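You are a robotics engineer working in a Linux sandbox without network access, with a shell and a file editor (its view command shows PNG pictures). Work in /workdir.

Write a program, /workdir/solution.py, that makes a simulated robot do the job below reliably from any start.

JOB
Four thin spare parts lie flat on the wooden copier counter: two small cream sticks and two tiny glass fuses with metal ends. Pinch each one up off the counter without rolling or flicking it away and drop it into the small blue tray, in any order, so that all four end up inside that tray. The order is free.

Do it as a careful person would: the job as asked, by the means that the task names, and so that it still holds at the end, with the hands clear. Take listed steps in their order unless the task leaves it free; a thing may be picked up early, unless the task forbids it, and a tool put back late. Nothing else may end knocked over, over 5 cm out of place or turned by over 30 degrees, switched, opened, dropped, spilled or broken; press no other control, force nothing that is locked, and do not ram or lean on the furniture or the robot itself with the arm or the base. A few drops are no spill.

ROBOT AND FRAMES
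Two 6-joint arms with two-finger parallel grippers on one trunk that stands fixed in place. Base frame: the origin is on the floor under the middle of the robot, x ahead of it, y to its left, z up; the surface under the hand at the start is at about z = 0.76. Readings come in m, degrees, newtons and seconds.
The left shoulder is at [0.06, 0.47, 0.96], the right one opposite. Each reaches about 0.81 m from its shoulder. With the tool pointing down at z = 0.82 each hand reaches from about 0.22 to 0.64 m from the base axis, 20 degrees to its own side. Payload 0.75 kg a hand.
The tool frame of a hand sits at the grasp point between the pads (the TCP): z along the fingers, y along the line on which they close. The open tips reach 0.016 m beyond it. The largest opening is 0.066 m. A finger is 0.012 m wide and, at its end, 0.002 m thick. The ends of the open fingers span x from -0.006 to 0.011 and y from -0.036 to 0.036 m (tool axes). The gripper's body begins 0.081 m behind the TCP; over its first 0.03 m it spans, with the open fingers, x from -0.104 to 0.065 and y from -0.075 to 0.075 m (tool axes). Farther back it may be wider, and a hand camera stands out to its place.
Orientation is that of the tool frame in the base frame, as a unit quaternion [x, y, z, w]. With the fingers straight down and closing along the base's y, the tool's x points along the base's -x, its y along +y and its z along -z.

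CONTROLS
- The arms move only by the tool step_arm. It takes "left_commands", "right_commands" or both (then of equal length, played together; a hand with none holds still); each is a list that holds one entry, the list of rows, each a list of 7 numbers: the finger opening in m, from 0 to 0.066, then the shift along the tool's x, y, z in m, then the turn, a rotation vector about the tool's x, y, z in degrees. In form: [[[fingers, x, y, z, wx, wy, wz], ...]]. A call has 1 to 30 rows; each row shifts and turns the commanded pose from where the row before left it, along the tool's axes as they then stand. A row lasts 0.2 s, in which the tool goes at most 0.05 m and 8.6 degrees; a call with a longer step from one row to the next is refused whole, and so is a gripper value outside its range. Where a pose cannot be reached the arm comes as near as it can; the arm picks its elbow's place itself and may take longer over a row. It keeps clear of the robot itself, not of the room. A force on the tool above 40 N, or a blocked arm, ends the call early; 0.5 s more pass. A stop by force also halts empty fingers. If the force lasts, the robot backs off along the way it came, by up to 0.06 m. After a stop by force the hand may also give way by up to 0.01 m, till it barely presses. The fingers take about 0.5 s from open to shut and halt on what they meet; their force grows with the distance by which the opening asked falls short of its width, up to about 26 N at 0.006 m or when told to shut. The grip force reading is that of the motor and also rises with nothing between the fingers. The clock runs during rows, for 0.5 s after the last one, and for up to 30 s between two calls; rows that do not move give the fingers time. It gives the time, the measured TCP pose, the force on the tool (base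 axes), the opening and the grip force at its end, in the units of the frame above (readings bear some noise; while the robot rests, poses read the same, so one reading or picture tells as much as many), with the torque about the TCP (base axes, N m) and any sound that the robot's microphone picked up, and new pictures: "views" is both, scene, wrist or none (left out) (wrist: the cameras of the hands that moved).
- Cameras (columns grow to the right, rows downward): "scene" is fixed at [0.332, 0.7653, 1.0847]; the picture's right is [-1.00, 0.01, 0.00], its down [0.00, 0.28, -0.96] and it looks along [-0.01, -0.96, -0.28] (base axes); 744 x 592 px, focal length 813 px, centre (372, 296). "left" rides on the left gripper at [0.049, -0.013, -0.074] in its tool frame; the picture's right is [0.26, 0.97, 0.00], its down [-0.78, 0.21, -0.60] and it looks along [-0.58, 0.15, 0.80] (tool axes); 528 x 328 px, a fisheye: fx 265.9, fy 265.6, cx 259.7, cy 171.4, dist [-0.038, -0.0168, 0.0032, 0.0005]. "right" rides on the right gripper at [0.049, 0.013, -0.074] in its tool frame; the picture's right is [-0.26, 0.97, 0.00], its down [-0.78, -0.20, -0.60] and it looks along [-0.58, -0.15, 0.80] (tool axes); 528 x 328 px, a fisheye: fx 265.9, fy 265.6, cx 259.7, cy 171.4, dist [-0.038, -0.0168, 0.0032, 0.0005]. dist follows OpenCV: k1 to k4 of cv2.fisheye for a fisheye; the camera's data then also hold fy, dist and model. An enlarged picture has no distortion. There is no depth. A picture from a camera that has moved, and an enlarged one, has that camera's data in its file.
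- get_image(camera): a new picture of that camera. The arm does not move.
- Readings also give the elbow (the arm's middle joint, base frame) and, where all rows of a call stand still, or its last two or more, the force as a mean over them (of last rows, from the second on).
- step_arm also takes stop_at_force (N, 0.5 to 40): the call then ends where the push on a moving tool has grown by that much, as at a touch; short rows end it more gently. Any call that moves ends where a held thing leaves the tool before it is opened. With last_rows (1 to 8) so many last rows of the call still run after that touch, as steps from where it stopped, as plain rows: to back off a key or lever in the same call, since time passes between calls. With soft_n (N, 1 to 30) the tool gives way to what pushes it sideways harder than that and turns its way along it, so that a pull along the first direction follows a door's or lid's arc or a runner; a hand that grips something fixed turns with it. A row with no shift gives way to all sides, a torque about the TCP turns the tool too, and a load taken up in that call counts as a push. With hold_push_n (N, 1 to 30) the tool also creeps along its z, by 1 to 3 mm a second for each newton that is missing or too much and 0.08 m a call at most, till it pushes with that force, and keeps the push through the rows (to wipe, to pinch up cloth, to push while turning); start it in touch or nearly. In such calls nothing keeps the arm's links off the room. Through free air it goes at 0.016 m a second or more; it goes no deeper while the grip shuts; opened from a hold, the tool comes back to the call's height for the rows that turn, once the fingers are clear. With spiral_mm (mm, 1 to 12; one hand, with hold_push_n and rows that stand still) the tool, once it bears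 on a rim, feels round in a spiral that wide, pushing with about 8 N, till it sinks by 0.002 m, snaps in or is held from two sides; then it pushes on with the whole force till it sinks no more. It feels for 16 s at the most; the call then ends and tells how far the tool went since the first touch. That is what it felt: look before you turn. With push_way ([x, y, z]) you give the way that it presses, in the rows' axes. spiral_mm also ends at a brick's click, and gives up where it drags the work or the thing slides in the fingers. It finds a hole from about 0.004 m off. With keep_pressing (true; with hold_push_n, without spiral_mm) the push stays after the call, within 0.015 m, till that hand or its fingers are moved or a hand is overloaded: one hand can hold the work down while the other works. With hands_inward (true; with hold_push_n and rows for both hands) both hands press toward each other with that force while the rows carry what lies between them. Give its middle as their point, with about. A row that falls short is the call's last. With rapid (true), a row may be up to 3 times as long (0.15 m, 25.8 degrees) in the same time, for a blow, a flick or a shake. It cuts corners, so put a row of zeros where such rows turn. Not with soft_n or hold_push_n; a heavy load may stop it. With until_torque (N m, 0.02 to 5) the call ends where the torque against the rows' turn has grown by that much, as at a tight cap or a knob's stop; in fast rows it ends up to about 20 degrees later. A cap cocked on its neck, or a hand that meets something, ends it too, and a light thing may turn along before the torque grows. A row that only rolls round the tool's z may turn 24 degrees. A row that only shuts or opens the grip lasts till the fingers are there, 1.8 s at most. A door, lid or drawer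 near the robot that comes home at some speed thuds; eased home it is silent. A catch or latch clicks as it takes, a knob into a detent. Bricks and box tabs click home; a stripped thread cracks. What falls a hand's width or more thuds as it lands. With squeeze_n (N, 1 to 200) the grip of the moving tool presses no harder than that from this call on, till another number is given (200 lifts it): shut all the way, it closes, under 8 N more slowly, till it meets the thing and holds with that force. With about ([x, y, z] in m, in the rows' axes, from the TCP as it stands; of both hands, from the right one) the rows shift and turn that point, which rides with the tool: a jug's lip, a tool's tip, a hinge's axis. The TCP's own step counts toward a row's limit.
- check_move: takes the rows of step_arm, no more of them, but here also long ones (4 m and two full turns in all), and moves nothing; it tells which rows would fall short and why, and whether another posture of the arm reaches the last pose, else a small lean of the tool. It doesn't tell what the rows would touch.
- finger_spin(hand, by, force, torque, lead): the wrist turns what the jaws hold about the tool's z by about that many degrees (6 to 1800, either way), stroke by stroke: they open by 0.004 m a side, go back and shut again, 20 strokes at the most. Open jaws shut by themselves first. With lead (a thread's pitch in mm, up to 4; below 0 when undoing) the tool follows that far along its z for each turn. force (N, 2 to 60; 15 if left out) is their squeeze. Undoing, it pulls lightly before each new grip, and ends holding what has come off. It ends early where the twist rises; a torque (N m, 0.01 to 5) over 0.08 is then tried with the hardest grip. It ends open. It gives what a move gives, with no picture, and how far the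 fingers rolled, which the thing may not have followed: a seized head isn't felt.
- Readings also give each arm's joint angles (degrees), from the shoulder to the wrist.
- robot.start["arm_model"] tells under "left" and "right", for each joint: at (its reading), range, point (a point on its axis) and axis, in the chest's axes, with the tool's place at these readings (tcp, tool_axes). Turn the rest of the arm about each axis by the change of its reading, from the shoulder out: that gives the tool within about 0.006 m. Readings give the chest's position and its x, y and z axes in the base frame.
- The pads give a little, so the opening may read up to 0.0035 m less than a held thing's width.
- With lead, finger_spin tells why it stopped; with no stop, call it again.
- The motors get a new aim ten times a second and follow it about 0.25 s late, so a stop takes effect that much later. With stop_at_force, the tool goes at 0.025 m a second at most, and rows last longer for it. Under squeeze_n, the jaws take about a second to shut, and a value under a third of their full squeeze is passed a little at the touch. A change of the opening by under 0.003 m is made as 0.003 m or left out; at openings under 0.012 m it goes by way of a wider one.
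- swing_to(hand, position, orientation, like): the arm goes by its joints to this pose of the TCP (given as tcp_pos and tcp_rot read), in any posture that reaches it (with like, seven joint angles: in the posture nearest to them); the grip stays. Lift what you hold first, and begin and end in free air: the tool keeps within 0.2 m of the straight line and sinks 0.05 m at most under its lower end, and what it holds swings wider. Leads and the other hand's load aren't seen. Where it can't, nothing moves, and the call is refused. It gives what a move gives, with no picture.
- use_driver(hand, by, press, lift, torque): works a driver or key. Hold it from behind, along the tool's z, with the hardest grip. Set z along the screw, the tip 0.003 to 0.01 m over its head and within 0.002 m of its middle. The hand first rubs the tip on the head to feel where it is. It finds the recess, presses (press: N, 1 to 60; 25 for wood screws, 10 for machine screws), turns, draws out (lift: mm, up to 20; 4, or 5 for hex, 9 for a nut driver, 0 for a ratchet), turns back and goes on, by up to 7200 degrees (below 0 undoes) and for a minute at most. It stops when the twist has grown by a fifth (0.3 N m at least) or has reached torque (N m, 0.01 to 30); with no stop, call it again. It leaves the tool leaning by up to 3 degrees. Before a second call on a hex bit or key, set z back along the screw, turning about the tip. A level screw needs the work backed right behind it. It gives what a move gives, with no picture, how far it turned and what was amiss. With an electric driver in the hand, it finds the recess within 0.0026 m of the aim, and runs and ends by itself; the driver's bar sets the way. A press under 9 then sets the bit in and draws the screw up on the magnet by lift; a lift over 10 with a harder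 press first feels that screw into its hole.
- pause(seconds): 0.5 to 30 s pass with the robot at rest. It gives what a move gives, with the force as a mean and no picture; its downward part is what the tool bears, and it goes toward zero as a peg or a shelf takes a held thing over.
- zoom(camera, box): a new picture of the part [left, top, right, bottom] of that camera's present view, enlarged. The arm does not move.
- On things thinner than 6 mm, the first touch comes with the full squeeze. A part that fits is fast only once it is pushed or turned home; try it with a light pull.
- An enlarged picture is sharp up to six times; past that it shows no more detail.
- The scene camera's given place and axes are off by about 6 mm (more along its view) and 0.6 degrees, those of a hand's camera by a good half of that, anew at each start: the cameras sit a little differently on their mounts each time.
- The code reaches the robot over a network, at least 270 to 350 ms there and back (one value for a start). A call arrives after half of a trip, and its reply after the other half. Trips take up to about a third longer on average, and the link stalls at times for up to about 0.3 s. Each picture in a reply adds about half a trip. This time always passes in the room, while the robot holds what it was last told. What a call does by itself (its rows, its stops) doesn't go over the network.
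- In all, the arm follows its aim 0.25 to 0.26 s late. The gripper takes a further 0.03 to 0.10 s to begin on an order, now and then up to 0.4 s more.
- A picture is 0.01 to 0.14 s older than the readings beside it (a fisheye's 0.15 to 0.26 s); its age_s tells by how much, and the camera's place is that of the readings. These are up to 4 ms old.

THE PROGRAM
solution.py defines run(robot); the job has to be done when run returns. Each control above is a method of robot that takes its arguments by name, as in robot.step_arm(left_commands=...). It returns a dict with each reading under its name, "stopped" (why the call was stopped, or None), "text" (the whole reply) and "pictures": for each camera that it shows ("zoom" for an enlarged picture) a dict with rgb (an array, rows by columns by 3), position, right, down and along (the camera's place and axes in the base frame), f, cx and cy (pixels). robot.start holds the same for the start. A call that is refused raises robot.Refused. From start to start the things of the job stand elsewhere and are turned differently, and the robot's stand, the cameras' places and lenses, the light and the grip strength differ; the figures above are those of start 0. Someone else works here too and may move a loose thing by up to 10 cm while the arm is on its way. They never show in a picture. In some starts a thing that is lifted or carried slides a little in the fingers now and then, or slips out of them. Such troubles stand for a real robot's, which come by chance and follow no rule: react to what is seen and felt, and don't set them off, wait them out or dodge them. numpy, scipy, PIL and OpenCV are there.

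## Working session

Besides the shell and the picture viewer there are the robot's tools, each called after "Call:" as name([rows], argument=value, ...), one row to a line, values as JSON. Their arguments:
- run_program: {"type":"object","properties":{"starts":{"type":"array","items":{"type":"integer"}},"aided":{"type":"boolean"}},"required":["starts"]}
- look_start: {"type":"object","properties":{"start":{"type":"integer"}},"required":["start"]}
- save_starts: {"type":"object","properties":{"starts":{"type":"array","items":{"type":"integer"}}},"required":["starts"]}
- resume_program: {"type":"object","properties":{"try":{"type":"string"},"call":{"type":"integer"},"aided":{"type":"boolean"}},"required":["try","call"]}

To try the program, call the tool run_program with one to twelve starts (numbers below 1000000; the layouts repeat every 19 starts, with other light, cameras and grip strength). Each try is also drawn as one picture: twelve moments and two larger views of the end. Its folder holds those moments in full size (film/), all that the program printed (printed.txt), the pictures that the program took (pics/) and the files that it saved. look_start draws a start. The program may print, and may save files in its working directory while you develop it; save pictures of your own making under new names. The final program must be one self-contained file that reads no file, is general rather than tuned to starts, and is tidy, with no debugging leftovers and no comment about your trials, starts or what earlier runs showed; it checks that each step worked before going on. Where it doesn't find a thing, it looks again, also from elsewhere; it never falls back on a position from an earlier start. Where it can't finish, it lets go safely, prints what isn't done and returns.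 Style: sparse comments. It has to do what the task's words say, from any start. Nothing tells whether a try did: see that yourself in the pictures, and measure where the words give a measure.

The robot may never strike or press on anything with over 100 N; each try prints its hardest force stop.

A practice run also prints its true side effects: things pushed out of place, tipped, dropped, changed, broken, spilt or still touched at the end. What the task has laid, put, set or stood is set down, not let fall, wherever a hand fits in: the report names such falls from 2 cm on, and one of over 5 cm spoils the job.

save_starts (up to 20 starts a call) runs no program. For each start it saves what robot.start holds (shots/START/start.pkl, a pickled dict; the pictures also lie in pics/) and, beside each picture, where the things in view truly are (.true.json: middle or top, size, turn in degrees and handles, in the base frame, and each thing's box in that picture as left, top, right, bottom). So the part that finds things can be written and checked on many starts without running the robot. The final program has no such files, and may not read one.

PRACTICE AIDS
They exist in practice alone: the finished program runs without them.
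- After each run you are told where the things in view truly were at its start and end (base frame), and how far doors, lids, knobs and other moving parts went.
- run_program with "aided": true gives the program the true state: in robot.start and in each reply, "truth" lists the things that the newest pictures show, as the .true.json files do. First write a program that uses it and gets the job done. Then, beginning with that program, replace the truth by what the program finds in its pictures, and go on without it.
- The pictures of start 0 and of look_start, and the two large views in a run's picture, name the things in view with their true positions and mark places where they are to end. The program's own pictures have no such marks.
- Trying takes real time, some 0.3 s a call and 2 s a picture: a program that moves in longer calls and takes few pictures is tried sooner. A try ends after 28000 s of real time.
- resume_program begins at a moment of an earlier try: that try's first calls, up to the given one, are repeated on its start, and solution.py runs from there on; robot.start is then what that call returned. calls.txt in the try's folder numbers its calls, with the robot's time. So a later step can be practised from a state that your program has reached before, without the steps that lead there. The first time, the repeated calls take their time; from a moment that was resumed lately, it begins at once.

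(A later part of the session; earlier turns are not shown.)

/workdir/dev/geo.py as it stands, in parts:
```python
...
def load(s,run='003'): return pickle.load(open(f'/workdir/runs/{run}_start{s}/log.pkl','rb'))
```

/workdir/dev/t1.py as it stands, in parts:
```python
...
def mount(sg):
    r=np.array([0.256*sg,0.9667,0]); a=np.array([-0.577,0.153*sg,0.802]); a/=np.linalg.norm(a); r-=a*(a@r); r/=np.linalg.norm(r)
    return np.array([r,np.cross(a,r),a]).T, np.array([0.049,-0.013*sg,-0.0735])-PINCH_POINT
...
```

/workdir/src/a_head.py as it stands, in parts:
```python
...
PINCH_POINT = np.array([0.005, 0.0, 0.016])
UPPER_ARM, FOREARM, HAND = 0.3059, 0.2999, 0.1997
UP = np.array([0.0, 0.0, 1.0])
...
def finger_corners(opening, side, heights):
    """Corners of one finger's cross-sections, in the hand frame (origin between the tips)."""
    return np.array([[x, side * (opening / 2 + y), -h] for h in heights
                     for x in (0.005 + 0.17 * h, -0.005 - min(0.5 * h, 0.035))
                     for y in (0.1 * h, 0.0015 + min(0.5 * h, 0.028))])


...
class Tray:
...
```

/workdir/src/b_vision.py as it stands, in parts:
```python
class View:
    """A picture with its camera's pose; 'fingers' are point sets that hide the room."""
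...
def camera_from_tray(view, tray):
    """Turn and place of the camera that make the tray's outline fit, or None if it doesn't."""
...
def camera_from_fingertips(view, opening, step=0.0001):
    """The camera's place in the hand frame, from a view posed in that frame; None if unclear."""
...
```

```bash
cd /workdir; cat dev/geo.py; echo ------; cat dev/t1.py; echo ------; cat dev/collect1.py
```

```text
import numpy as np, pickle, json, cv2
from scipy.spatial.transform import Rotation as Rot
from scipy.optimize import least_squares
np.set_printoptions(precision=4, suppress=True, linewidth=200)
def axes(p): return np.array([p['right'],p['down'],p['along']],float).T
def proj(p,X,R=None,c=None):
    R=axes(p) if R is None else R; c=np.array(p['position']) if c is None else c
    q=(np.asarray(X)-c)@R
    if p.get('model')=='fisheye':
        r=np.hypot(q[...,0],q[...,1]); th=np.arctan2(r,q[...,2]); k=p['dist']
        td=th*(1+k[0]*th**2+k[1]*th**4+k[2]*th**6+k[3]*th**8); s=td/np.maximum(r,1e-9)
        return np.stack([p['f']*q[...,0]*s+p['cx'],p['fy']*q[...,1]*s+p['cy']],-1)
    return np.stack([p['f']*q[...,0]/q[...,2]+p['cx'],p['f']*q[...,1]/q[...,2]+p['cy']],-1)
def corners(t):
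    s=np.array(t['size'])/2; R=Rot.from_euler('z',t['yaw'],degrees=True)
    return np.array(t['centre'])+R.apply(np.array([[a,b,c] for a in(-1,1) for b in(-1,1) for c in(-1,1)])*s)
def fit(p,things,names=('bridge saddle','glass fuse','label dish','card in a pouch','index card')):
    h,w=p['rgb'].shape[:2]
    T=[t for t in things if 'box' in t and 'size' in t and 'centre' in t and t['name'] in names and t['box'][0]>0 and t['box'][1]>0 and t['box'][2]<w-1 and t['box'][3]<h-1]
    def res(x):
        R=Rot.from_rotvec(x[:3]).as_matrix()@axes(p); c=np.array(p['position'])+x[3:]
        r=[]
        for t in T:
            u=proj(p,corners(t),R,c); r+=list(np.r_[u.min(0),u.max(0)]-np.array(t['box']))
        return np.r_[r,x[:3]/0.2,x[3:]/0.03]
    s=least_squares(res,np.zeros(6),loss='soft_l1')
    return s.x,len(T),np.abs(s.fun[:-6]).mean() if T else 0
def ik(p,R,side):
    sg=1 if side=='left' else -1
    d=np.array(p)-0.1997*R.apply([0,0,1])-[0.06,0.47*sg,0.96]
    az=np.arctan2(d[1],d[0]); r=np.hypot(d[0],d[1]); D=np.linalg.norm(d); a,b=0.3059,0.2999
    bend=np.pi-np.arccos(np.clip((a*a+b*b-D*D)/(2*a*b),-1,1))
    el=np.arctan2(d[2],r)+np.arccos(np.clip((a*a+D*D-b*b)/(2*a*D),-1,1))
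    F=Rot.from_euler('z',az)*Rot.from_euler('y',bend-el)
    M=F.inv()*R*Rot.from_euler('y',-np.pi/2)
    q=M.as_euler('XYX')
    return np.degrees([az,el,bend,*q]),D
def load(s,run='003'): return pickle.load(open(f'/workdir/runs/{run}_start{s}/log.pkl','rb'))
------
import sys,time
exec(open('/workdir/src/a_head.py').read()+open('/workdir/src/b_vision.py').read())
from geo import load,pickle,json
np.set_printoptions(precision=2,suppress=True,linewidth=200)
def mount(sg):
    r=np.array([0.256*sg,0.9667,0]); a=np.array([-0.577,0.153*sg,0.802]); a/=np.linalg.norm(a); r-=a*(a@r); r/=np.linalg.norm(r)
    return np.array([r,np.cross(a,r),a]).T, np.array([0.049,-0.013*sg,-0.0735])-PINCH_POINT
if __name__=='__main__':
  for s in range(19):
    d=pickle.load(open(f'../shots/{s}/start.pkl','rb')); T=[t for t in json.load(open(f'../shots/{s}/pics/000_scene.true.json'))['things'] if t['name']=='label dish' and 'centre' in t][0]
    t0=time.time(); t=find_tray(View(d['pictures']['scene']))
    print(s,((t.xy-T['centre'][:2])*1000).round(0),np.degrees(wrap(t.yaw-np.radians(T['yaw']),np.pi)).round(1),end='; ')
  print(time.time()-t0)
  for s in (0,10,13,16,8,17):
    L=load(s)
    for sd,sg in(('left',1),('right',-1)):
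        A,c=mount(sg); res={}; n=0
        for i,l in enumerate(L):
            if l['tag'] in('lowzoom','trayzoom','hoverzoom') and l['side']==sd:
                w=L[i-1]['o'][sd+'_grip_width']; P=camera_from_fingertips(View(l['o']['pictures']['zoom'],c,A),w); n+=1
                if P is not None: res.setdefault(round(w,2),[]).append((P-c)*1000)
        print(s,sd[0],n,*[f'{len(v)} {np.median(v,0).round(1)} ptp{np.ptp(v,0).round(1)}' for k,v in res.items()])
------
import pickle
import numpy as np
from scipy.spatial.transform import Rotation as Rot
np.set_printoptions(precision=4, suppress=True, linewidth=200)
LOG=[]
def axes(p): return np.array([p['right'],p['down'],p['along']],float).T
def proj(p,X):
    q=(np.asarray(X)-np.array(p['position']))@axes(p)
    if p.get('model')=='fisheye':
        r=np.hypot(q[...,0],q[...,1]); th=np.arctan2(r,q[...,2]); k=p['dist']
        td=th*(1+k[0]*th**2+k[1]*th**4+k[2]*th**6+k[3]*th**8); s=td/np.maximum(r,1e-9)
        return np.stack([p['f']*q[...,0]*s+p['cx'],p['fy']*q[...,1]*s+p['cy']],-1)
    return np.stack([p['f']*q[...,0]/q[...,2]+p['cx'],p['f']*q[...,1]/q[...,2]+p['cy']],-1)
def ori(yaw,lean=0):
    return Rot.from_euler('z',yaw,degrees=True)*Rot.from_euler('y',-lean,degrees=True)*Rot.from_quat([0,1,0,0])
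class Arm:
    def __init__(s,robot,side):
        s.r=robot; s.side=side; s.take(robot.start); s.cp=s.p.copy(); s.cR=s.R; s.g=0.066
        s.sg=1 if side=='left' else -1; s.sh=np.array([0.06,0.47*s.sg,0.96])
    def take(s,o):
        s.o=o; s.p=np.array(o[s.side+'_tcp_pos']); s.R=Rot.from_quat(o[s.side+'_tcp_rot']); s.F=np.array(o[s.side+'_force'])
    def az(s,p): return np.degrees(np.arctan2(p[1]-s.sh[1],p[0]-s.sh[0]))
    def fit(s,p,yaw):
        d=np.array(p)-s.sh; t=np.array([d[1],-d[0],0]); t/=np.linalg.norm(t)
        for lean in range(0,50):
            R=Rot.from_rotvec(t*np.radians(lean))*ori(yaw)
            if np.linalg.norm(d-0.2*R.apply([0,0,1]))<0.592: return R
        return R
    def go(s,p,R=None,g=None,step=0.03,hold=2,tag='',**kw):
        R=s.cR if R is None else R; g=s.g if g is None else g; s.g=g
        p=np.array(p,float); d=p-s.cp; rv=(s.cR.inv()*R).as_rotvec()
        n=max(1,int(np.ceil(max(np.linalg.norm(d)/step,np.degrees(np.linalg.norm(rv))/8))))
        rows=[]; cR=s.cR
        for i in range(n):
            rows.append([g,*cR.inv().apply(d/n),*np.degrees(rv/n)]); cR=cR*Rot.from_rotvec(rv/n)
        rows+= [[g,0,0,0,0,0,0]]*hold
        o=s.r.step_arm(**{s.side+'_commands':[[list(map(float,r)) for r in rows]]},**kw)
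        s.cp=p; s.cR=R; s.take(o)
        LOG.append(dict(tag=tag,side=s.side,cp=p,cq=R.as_quat(),o=o))
        print(s.side,tag,'t',o['t'],'cmd',p,'err mm',(s.p-p)*1000,'rot',np.degrees((s.R*R.inv()).as_rotvec()).round(2),'F',s.F,o['stopped'])
        return o
def zoom(robot,cam,pic,X,m,tag):
    u=proj(pic,X); h,w=pic['rgb'].shape[:2]
    box=[int(max(0,u[:,0].min()-m)),int(max(0,u[:,1].min()-m)),int(min(w,u[:,0].max()+m)),int(min(h,u[:,1].max()+m))]
    try: o=robot.zoom(camera=cam,box=box)
    except robot.Refused as e:
        print('refused',box,e); return
    z=o['pictures']['zoom']
    print('zoom',cam,box,z['rgb'].shape,z['f'],z['cx'],z['cy'])
    LOG.append(dict(tag=tag,side=cam,o=o,box=box))
def sq(c,r): return np.array([[c[0]+a*r,c[1]+b*r,0.765] for a in(-1,1) for b in(-1,1)])
def run(robot):
    T=[t for t in robot.start['truth'] if 'centre' in t]
    tray=np.array([t for t in T if t['name']=='label dish'][0]['centre'])
    parts=[t for t in T if t['name'] in('bridge saddle','glass fuse')]
    LOG.append(dict(tag='start',side=None,o=robot.start))
    A={s:Arm(robot,s) for s in('left','right')}
    sc=robot.start['pictures']['scene']
    for y in(-0.25,-0.08,0.08,0.22): zoom(robot,'scene',sc,np.array([[x,y+d,0.76] for x in(0.29,0.62) for d in(-0.1,0.1)]),0,'scenezoom')
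    for a in A.values():
        a.park=np.array([0.33,0.33*a.sg,1.0]); a.go(a.park,ori(0),tag='park',views='wrist')
    for a in A.values():
        for rel,z in((0,0.93),(65,0.92),(-65,0.92),(0,0.87)):
            yaw=a.az(tray)+rel
            p=np.r_[tray[:2],z]
            for k in range(4):
                R=a.fit(p,yaw); v=R.apply([-0.25,0,1]); c=R.apply([0.049,0,-0.074]); p[:2]=(tray-v*(z+c[2]-0.77)/-v[2]-c)[:2]*0.7+0.3*p[:2]
            o=a.go(p,a.fit(p,yaw),g=0.066,tag='tray',views='wrist')
            zoom(robot,a.side,o['pictures'][a.side],sq(tray,0.075),10,'trayzoom')
        for t in parts:
            c=np.array(t['centre'])
            if c[1]*a.sg<0: continue
            yaw=t['yaw']+90; az=a.az(c); yaw=az+(yaw-az+90)%180-90
            p=np.r_[c[:2],0.89]
            a.go(np.r_[a.cp[:2],0.92],a.fit(np.r_[a.cp[:2],0.92],yaw),tag='up')
            o=a.go(p,a.fit(p,yaw),g=0.066,tag='hover',views='wrist')
            zoom(robot,a.side,o['pictures'][a.side],sq(c,0.05),10,'hoverzoom')
            p=np.r_[c[:2],0.825]
            o=a.go(p,a.fit(p,yaw),g=0.024,tag='low',views='wrist')
            zoom(robot,a.side,o['pictures'][a.side],np.vstack([sq(c,0.03),a.p+a.R.apply([[0,0.02,0.016],[0,-0.02,0.016]])]),10,'lowzoom')
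        a.go(np.r_[a.cp[:2],0.92],a.fit(np.r_[a.cp[:2],0.92],yaw),tag='up')
        a.go(a.park,ori(0),g=0.066,tag='park')
    a=A['left']
    print(robot.check_move(left_commands=[[[0.066,0,0,0.01,0,0,0]]])['text'])
    print(robot.check_move(left_commands=[[[0.066,-0.6,0,0.01,0,0,0]]])['text'])
    pickle.dump(LOG,open('log.pkl','wb'))
```

View /workdir/start0/pics/000_scene.png

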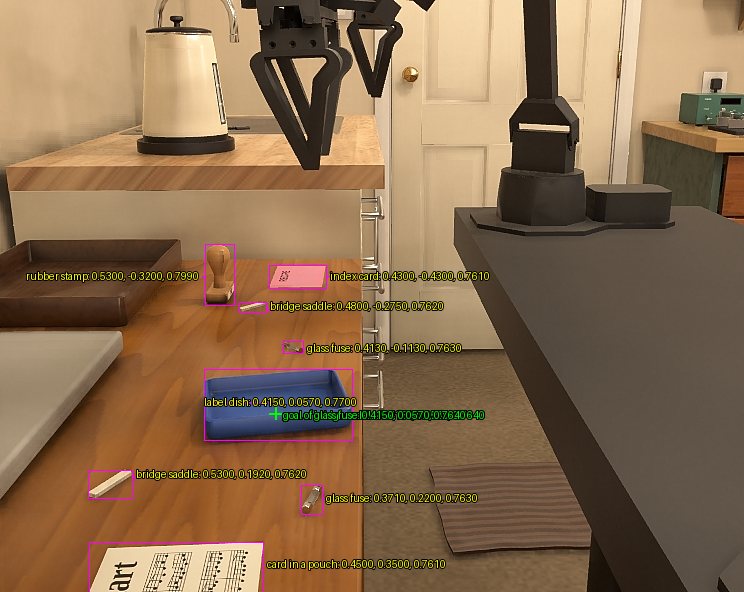

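```bash
cd /workdir; ls runs/003_start13 runs/003_start13/pics | head -100; python3 -c "
import pickle
L=pickle.load(open('dev/layouts.pkl','rb'))
print(type(L)); 
for t in (L[0] if isinstance(L,(list,dict)) else L): print(t)
"; nproc
```

```text
runs/003_start13:
calls.txt
film
film.png
log.pkl
pics
printed.txt
solution.py

runs/003_start13/pics:
000_left.json
000_left.png
000_right.json
000_right.png
000_scene.json
000_scene.png
001_zoom.json
001_zoom.png
002_zoom.json
002_zoom.png
003_zoom.json
003_zoom.png
004_zoom.json
004_zoom.png
005_left.json
005_left.png
006_right.json
006_right.png
008_left.json
008_left.png
009_zoom.json
009_zoom.png
010_left.json
010_left.png
012_zoom.json
012_zoom.png
013_left.json
013_left.png
015_zoom.json
015_zoom.png
016_left.json
016_left.png
017_zoom.json
017_zoom.png
020_left.json
020_left.png
021_zoom.json
021_zoom.png
022_left.json
022_left.png
023_zoom.json
023_zoom.png
026_left.json
026_left.png
028_zoom.json
028_zoom.png
029_left.json
029_left.png
030_zoom.json
030_zoom.png
034_right.json
034_right.png
036_zoom.json
036_zoom.png
037_right.json
037_right.png
038_zoom.json
038_zoom.png
039_right.json
039_right.png
041_zoom.json
041_zoom.png
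042_right.json
042_right.png
043_zoom.json
043_zoom.png
046_right.json
046_right.png
047_zoom.json
047_zoom.png
048_right.json
048_right.png
049_zoom.json
049_zoom.png
052_right.json
052_right.png
053_zoom.json
053_zoom.png
054_right.json
054_right.png
055_zoom.json
055_zoom.png
<class 'dict'>
{'name': 'bridge saddle', 'centre': [0.53, 0.192, 0.762], 'size': [0.008, 0.04, 0.004], 'yaw': 154.0, 'tilt': 0, 'foot_top_z': [0.76, 0.764]}
{'name': 'bridge saddle', 'centre': [0.48, -0.275, 0.762], 'size': [0.008, 0.04, 0.004], 'yaw': -46.0, 'tilt': 0, 'foot_top_z': [0.76, 0.764], 'box': [188, 139, 211, 154]}
{'name': 'glass fuse', 'centre': [0.371, 0.22, 0.763], 'size': [0.007, 0.032, 0.007], 'yaw': 166.0, 'tilt': 0, 'foot_top_z': [0.76, 0.767], 'box': [458, 44, 472, 53]}
{'name': 'glass fuse', 'centre': [0.413, -0.113, 0.763], 'size': [0.007, 0.032, 0.007], 'yaw': 40.0, 'tilt': 0, 'foot_top_z': [0.76, 0.767], 'box': [281, 79, 298, 97]}
{'name': 'label dish', 'centre': [0.415, 0.057, 0.77], 'size': [0.13, 0.1, 0.02], 'yaw': 11.0, 'tilt': 0, 'foot_top_z': [0.76, 0.78], 'box': [353, 19, 430, 102]}
{'name': 'card in a pouch', 'centre': [0.45, 0.35, 0.761], 'size': [0.15, 0.105, 0.001], 'yaw': -87.0, 'tilt': 0, 'foot_top_z': [0.76, 0.761], 'box': [460, 34, 529, 126]}
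{'name': 'rubber stamp', 'centre': [0.53, -0.32, 0.799], 'size': [0.062, 0.032, 0.078], 'yaw': -90.0, 'tilt': 0, 'foot_top_z': [0.76, 0.838], 'handles': [[0.53, -0.32, 0.821]], 'box': [171, 166, 204, 207]}
{'name': 'card in a pouch', 'centre': [0.45, 0.52, 0.761], 'size': [0.15, 0.105, 0.001], 'yaw': -90.0, 'tilt': 0, 'foot_top_z': [0.76, 0.761], 'box': [504, 52, 536, 112]}
{'name': 'index card', 'centre': [0.43, -0.43, 0.761], 'size': [0.127, 0.076, 0.002], 'yaw': -90.0, 'tilt': 0, 'foot_top_z': [0.76, 0.762], 'box': [82, 114, 148, 167]}
{'name': 'comb punch', 'centre': [np.float64(0.73), np.float64(0.07), 0.81], 'size': [0.34, 0.26, 0.1], 'yaw': -90}
{'name': 'pouch press', 'centre': [np.float64(0.709), np.float64(0.44), 0.81], 'size': [0.28, 0.243, 0.1], 'yaw': -90}
2
```

```bash
cd /workdir/dev; cat > m1.py <<'E'
from geo import *
ims=[]
for s in (0,10,13,16,17,8):
    L=load(s)
    for sd in('left','right'):
        l=[l for l in L if l['tag']=='park' and l['side']==sd][0]
        ims.append(l['o']['pictures'][sd]['rgb'])
rows=[np.hstack(ims[i:i+3]) for i in range(0,12,3)]
cv2.imwrite('/workdir/pics/m1.png',np.vstack(rows)[...,::-1])
ims=[]
for s in (0,10,13,16,17,8):
    L=load(s)
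    h=[l for l in L if l['tag']=='hover']
    for l in (h[0],h[-2]): ims.append(l['o']['pictures'][l['side']]['rgb'])
rows=[np.hstack(ims[i:i+3]) for i in range(0,12,3)]
cv2.imwrite('/workdir/pics/m2.png',np.vstack(rows)[...,::-1])
E
python3 m1.py
```

```text
(no output)
```

View /workdir/pics/m1.png

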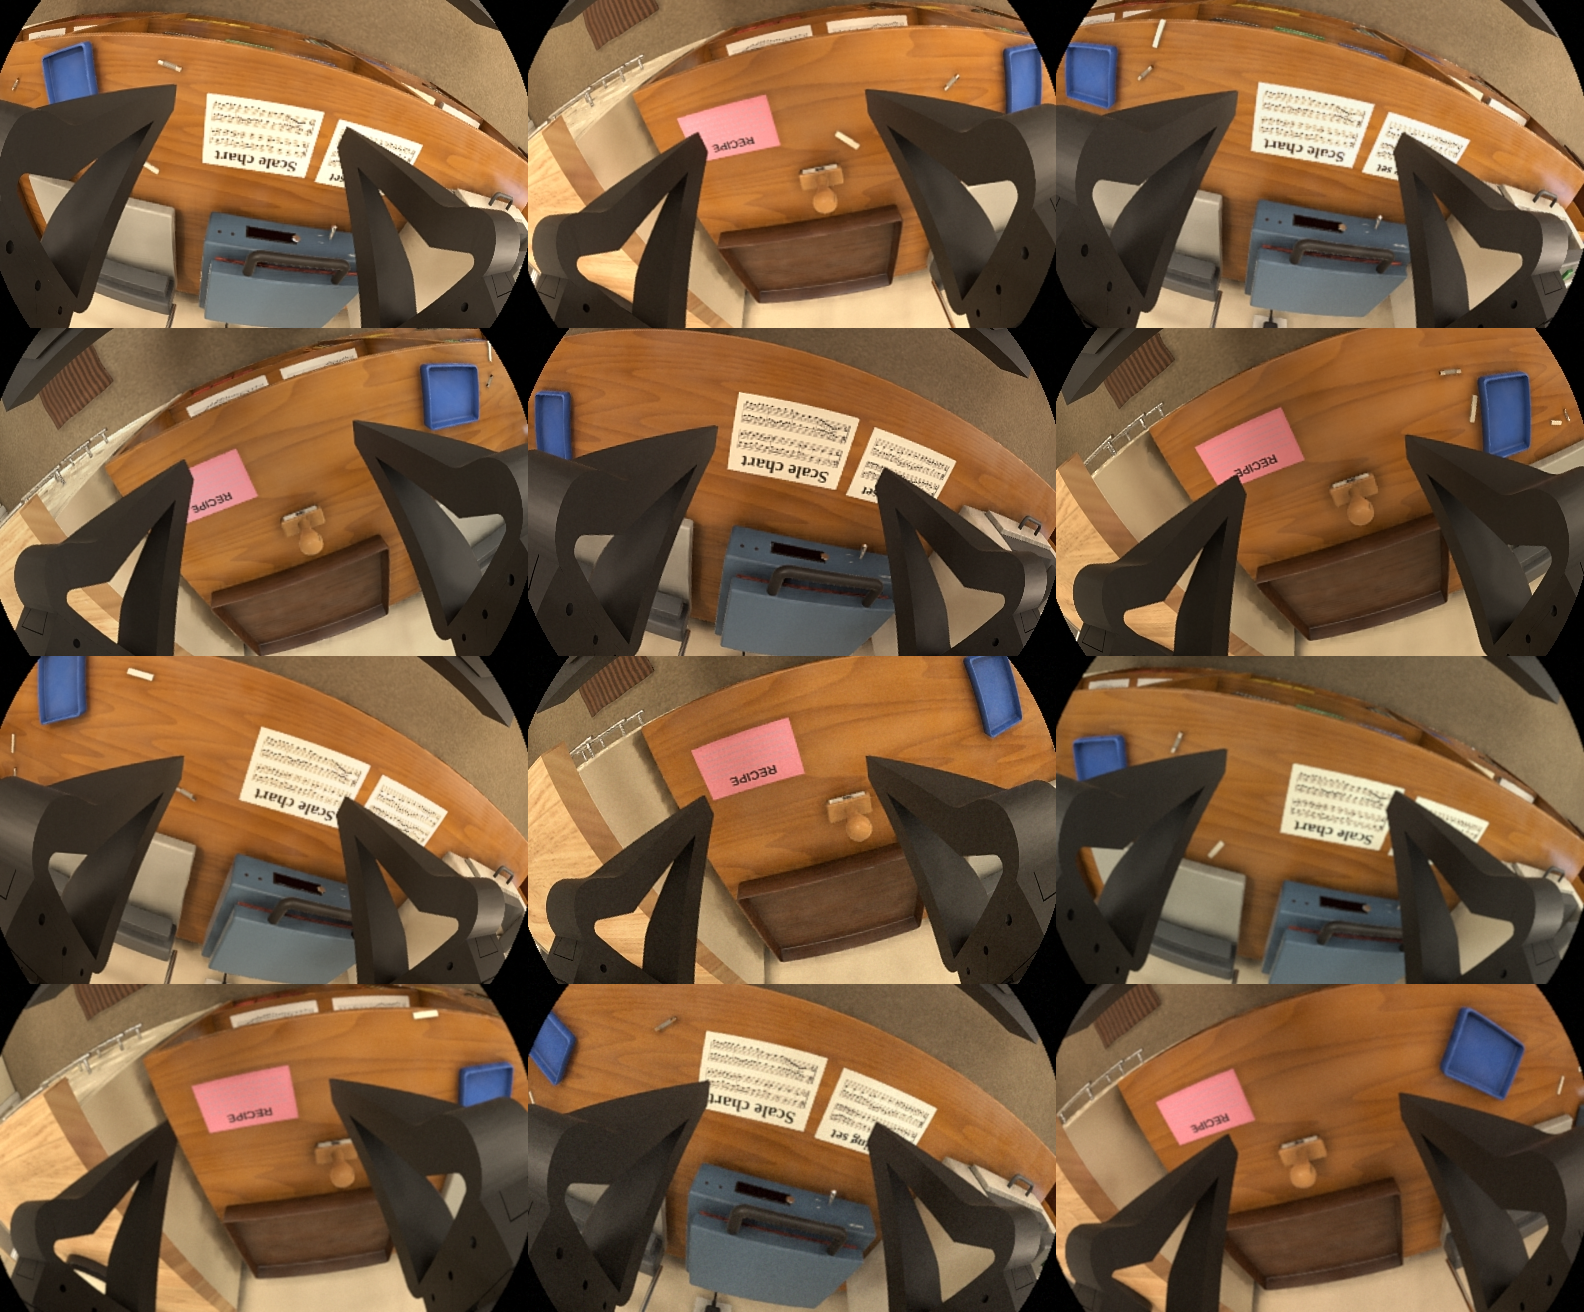

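View /workdir/pics/m2.png

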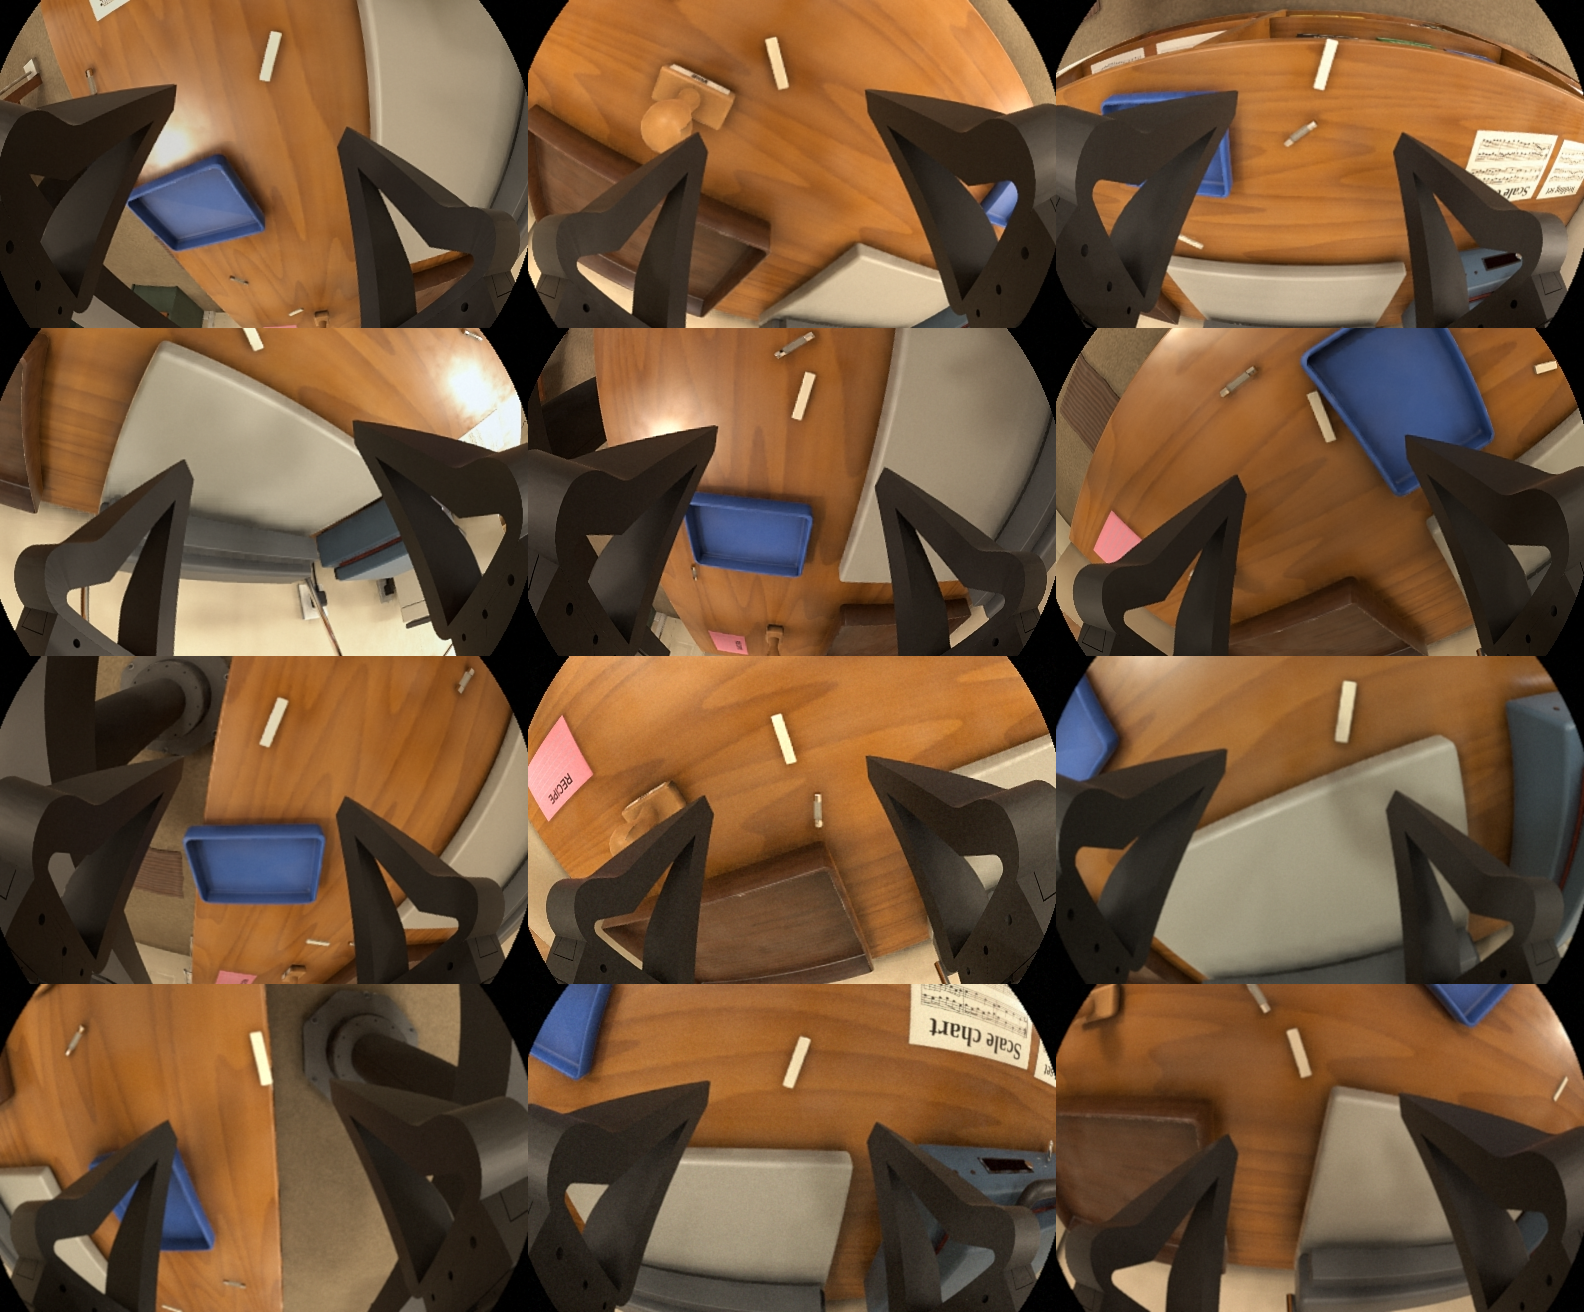

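```bash
cd /workdir/dev; cat > t2.py <<'E'
import sys,time
from t1 import *
def azim(p,R,sg):
    d=p-HAND*R.apply(UP)-[0.06,0.47*sg,0.96]; return Rot.from_rotvec(UP*np.arctan2(d[1],d[0]))
def mk(pic,o,sd,sg,c,E,t):
    p=np.array(o[sd+'_tcp_pos']); R=Rot.from_quat(o[sd+'_tcp_rot']); Z=azim(p,R,sg); Rt=Z*E*Z.inv()*R
    h=p+Z.apply(t)+Rt.apply(PINCH_POINT); w=o[sd+'_grip_width']
    F=[h+Rt.apply(finger_corners(w,k,(0,0.03,0.06))) for k in(-1,1)]
    return View(pic,h+Rt.apply(c),Rt.as_matrix()@mount(sg)[0],F),Z,h
def things(o,prev=None):
    return [t for t in o['truth'] if 'centre' in t]
def dataset():
  out=[]
  for s in (0,10,13,16,8,17):
    L=load(s); T=[t for t in things(L[0]['o']) if t['name']=='label dish'][0]; tray=Tray(np.array(T['centre'][:2]),np.radians(T['yaw']))
    for sd,sg in(('left',1),('right',-1)):
        A,c=mount(sg)
        P=[camera_from_fingertips(View(l['o']['pictures']['zoom'],c,A),L[i-1]['o'][sd+'_grip_width']) for i,l in enumerate(L) if l['tag'] in('lowzoom','trayzoom','hoverzoom') and l['side']==sd]
        P2=[camera_from_fingertips(View(l['o']['pictures'][sd],c,A),l['o'][sd+'_grip_width']) for i,l in enumerate(L) if l['tag'] in('tray','park','hover') and l['side']==sd and sd in l['o']['pictures']]
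        c0=c
        c=np.median([p for p in P+P2 if p is not None],0)
        print(s,sd,'mount',(c-c0)*1000,'raw',sum(p is not None for p in P2),len(P2),(np.ptp([p for p in P2 if p is not None],axis=0)*1000))
        cal=[]
        for i,l in enumerate(L):
            if l['tag']=='trayzoom' and l['side']==sd:
              for pic in (l['o']['pictures']['zoom'],L[i-1]['o']['pictures'][sd]):
                v,Z,h=mk(pic,L[i-1]['o'],sd,sg,c,Rot.identity(),np.zeros(3))
                r=camera_from_tray(v,tray)
                if r is None: print('   none'); continue
                turn,pos=r; p=np.array(L[i-1]['o'][sd+'_tcp_pos'])
                t=Z.inv().apply(pos-p-turn.apply(v.position-p)); E=Z.inv()*turn*Z
                print('  ',pic.get('model','zoom')[:4],np.degrees(E.as_rotvec()),t*1000); cal.append((E,t))
        E,t=cal[0]
        for i,l in enumerate(L):
            if l['side']!=sd: continue
            if l['tag'].endswith('zoom'): o=L[i-1]['o']; pic=l['o']['pictures']['zoom']
            elif sd in l['o']['pictures']: o=l['o']; pic=o['pictures'][sd]
            else: continue
            v,Z,h=mk(pic,o,sd,sg,c,E,t)
            out.append((s,sd,l['tag'],v,h,[t for t in things(o) if t['name'] in('glass fuse','bridge saddle')]))
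  return out
if __name__=='__main__':
    pickle.dump([(s,sd,tag,(v.picture,v.position,v.axes,v.fingers),h,T) for s,sd,tag,v,h,T in dataset()],open('views.pkl','wb'))
E
time python3 t2.py
```

```text
0 left mount [-4.66  1.63  0.4 ] raw 5 7 [0.05 0.   0.  ]
   zoom [-2.13 -0.18 -2.96] [-0.43  0.01 -0.24]
   fish [ 0.33  0.67 -2.2 ] [ 4.05 -6.93 -3.82]
   zoom [-2.   -0.17 -3.02] [-0.89  1.55 -0.23]
   none
   zoom [-2.3   0.3  -3.11] [-0.5  -0.27 -0.08]
   none
   zoom [-2.15 -0.08 -2.81] [-0.09  0.53 -0.28]
   fish [5.76 0.86 0.03] [  5.2  -14.72  -6.4 ]
0 right mount [-2.64  0.47 -0.27] raw 7 7 [0.06 0.03 0.14]
   zoom [-1.45 -1.44  1.57] [3.96 6.1  0.09]
   none
   none
   fish [-1.56 -0.61  1.91] [ 6.24  8.28 -1.77]
   zoom [-1.59 -1.88  1.73] [ 2.62  5.01 -0.28]
   fish [-2.72 -4.6   2.43] [-3.99  5.18 -6.22]
   zoom [-1.42 -1.33  1.71] [4.46 5.38 0.06]
   none
10 left mount [-1.58 -0.31 -1.66] raw 6 7 [0.11 0.1  0.14]
   zoom [ 1.8  -1.67  0.79] [ 5.31 -6.25  0.94]
   fish [-0.5  -1.59  0.3 ] [ 8.71  2.27 -3.01]
   zoom [ 1.59 -2.42  0.57] [ 3.08 -4.58  0.63]
   fish [0.44 0.74 1.29] [13.38  1.57 -2.04]
   zoom [ 1.64 -1.68  0.74] [ 4.94 -5.92  1.06]
   none
   zoom [ 1.48 -1.55  0.4 ] [ 6.01 -5.39  1.  ]
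   none
10 right mount [-0.73 -5.4  -0.27] raw 7 7 [0.07 0.06 0.27]
   zoom [ 6.83 -0.5  -4.39] [-1.78 -1.24  4.27]
   fish [ 8.93 -1.5  -4.11] [-1.9  -8.24  0.49]
   zoom [ 7.19 -0.31 -4.31] [-2.6  -0.8   4.67]
   none
   zoom [ 6.49 -0.48 -4.46] [-3.16 -2.26  4.25]
   fish [ 7.6   1.7  -5.07] [ 3.5  -7.71  1.07]
   zoom [ 6.81 -0.56 -5.13] [-2.08 -1.99  4.4 ]
   fish [11.49 -2.23 -3.3 ] [ -2.62 -12.3   -1.1 ]
13 left mount [-0.87 -4.29  1.2 ] raw 7 7 [0.11 0.1  0.13]
   zoom [-3.17  1.12  0.13] [-5.9   8.27  0.35]
   fish [-2.01  1.6   0.47] [-1.98  5.03 -1.74]
   zoom [-2.03  1.75  0.26] [-4.27  5.95  0.17]
   fish [-0.63 -0.6   0.01] [-9.62  4.67 -6.41]
   none
   fish [-2.4   1.35  0.49] [-3.4   2.52 -1.64]
   zoom [-2.87  1.5   0.35] [-4.24  7.01  0.53]
   fish [-0.01  1.73  1.88] [-0.9   0.24 -1.82]
13 right mount [ 3.93 -2.45  2.38] raw 5 7 [0.08 0.06 0.26]
   zoom [ 2.7  -0.34 -4.94] [ 1.01  2.13 -0.61]
   fish [ 1.36 -0.31 -5.26] [ 3.28  5.71 -4.24]
   zoom [ 3.04 -0.91 -4.88] [-0.84  1.57 -0.2 ]
   none
   zoom [ 2.78 -0.59 -4.97] [ 0.09  1.24 -0.94]
   fish [ 2.28 -2.39 -4.42] [-4.29 -0.88 -5.19]
   zoom [ 2.61 -0.41 -5.17] [ 0.98  1.69 -0.93]
   fish [-2.29 -1.6  -6.85] [ 2.04 11.4  -5.7 ]
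16 left mount [ 2.19 -1.51 -1.94] raw 5 7 [0.18 0.06 0.28]
   zoom [-3.16 -1.    4.03] [ 0.57 -3.59 -0.1 ]
   fish [-0.69 -0.02  4.93] [ 6.15 -9.46 -4.  ]
   zoom [-3.34 -1.17  4.11] [ 0.59 -2.38 -0.11]
   fish [-2.61 -1.76  4.08] [-1.19 -2.27 -3.74]
   zoom [-2.75 -0.64  4.16] [ 1.13 -4.93 -0.19]
   none
   zoom [-2.96 -0.67  4.42] [ 1.01 -3.59 -1.56]
   fish [3.46 1.41 6.89] [ 10.3  -14.89  -5.96]
16 right mount [ 2.37  0.32 -2.37] raw 7 7 [0.08 0.07 0.29]
   zoom [ 3.09 -1.52 -0.64] [1.48 2.97 0.85]
   fish [ 0.89 -1.98 -1.16] [ 2.26  9.63 -2.62]
   zoom [ 3.43 -1.49 -0.54] [-0.33  3.32  1.54]
   none
   zoom [ 2.66 -1.36 -0.54] [0.78 2.2  0.58]
   fish [ 2.51 -3.31  0.01] [-4.08 -0.04 -3.25]
   zoom [ 2.87 -1.52 -0.93] [1.42 2.72 1.15]
   none
8 left mount [-0.07 -1.16  0.4 ] raw 7 7 [0.32 0.06 0.27]
   zoom [-1.62 -2.33  1.67] [-5.27 -2.01 -0.58]
   fish [-2.82 -0.39  1.74] [ 3.11  3.11 -1.34]
   zoom [-1.88 -2.12  1.83] [-4.74  0.47 -0.65]
   fish [-2.35 -0.62  2.03] [ 1.14  4.1  -2.57]
   none
   none
   zoom [-2.01 -1.92  1.89] [-2.59  0.05  0.64]
   fish [-1.99 -0.88  2.45] [ 2.3   1.13 -0.9 ]
8 right mount [3.2  0.46 4.69] raw 4 7 [0.05 0.09 0.  ]
   zoom [ 1.73 -2.55 -0.65] [4.52 8.87 0.55]
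   fish [ 3.11 -3.74 -0.09] [ 3.12  4.05 -3.06]
   zoom [ 1.61 -2.79 -0.71] [3.53 9.36 0.35]
   fish [-0.08 -7.32 -1.92] [-8.05 16.23 -4.44]
   zoom [ 1.59 -2.92 -0.45] [3.25 9.49 0.29]
   fish [ 3.07 -3.07 -0.34] [ 3.4   2.95 -2.1 ]
   zoom [ 1.77 -2.54 -0.87] [4.68 8.26 0.42]
   fish [ 5.14 -5.68  0.82] [ 0.41  0.74 -2.57]
17 left mount [-0.62  3.3   0.14] raw 6 7 [0.07 0.13 0.4 ]
   zoom [-2.45  0.63 -0.43] [-2.68  4.8  -0.74]
   fish [-3.94  0.06 -0.78] [-1.63 10.47 -5.12]
   zoom [-1.44  0.91 -0.37] [-3.45  4.2  -1.01]
   fish [-2.31  0.25 -0.47] [-4.41  9.05 -4.13]
   none
   fish [-3.2  -0.75  0.03] [-7.06  3.08 -5.29]
   zoom [-2.28  0.77 -0.14] [-2.31  4.48 -0.93]
   fish [-4.45  0.04 -1.37] [ 0.59 10.17 -3.85]
17 right mount [ 0.01  3.37 -2.79] raw 3 7 [0.17 0.12 0.41]
   zoom [-5.42 -1.55  0.1 ] [ 1.21  7.16 -3.32]
   fish [-3.02 -0.43  0.62] [ 7.57 -1.31 -5.93]
   zoom [-3.95  0.02  0.23] [ 3.54  3.7  -3.17]
   none
   zoom [-5.86 -1.85  0.17] [ 0.47  5.56 -3.8 ]
   fish [-4.54 -0.05  0.08] [ 6.91 -1.03 -6.26]
   zoom [-5.11 -1.3   0.68] [ 2.46  5.46 -2.9 ]
   none
real	0m42.055s
user	0m41.146s
sys	0m1.306s
```

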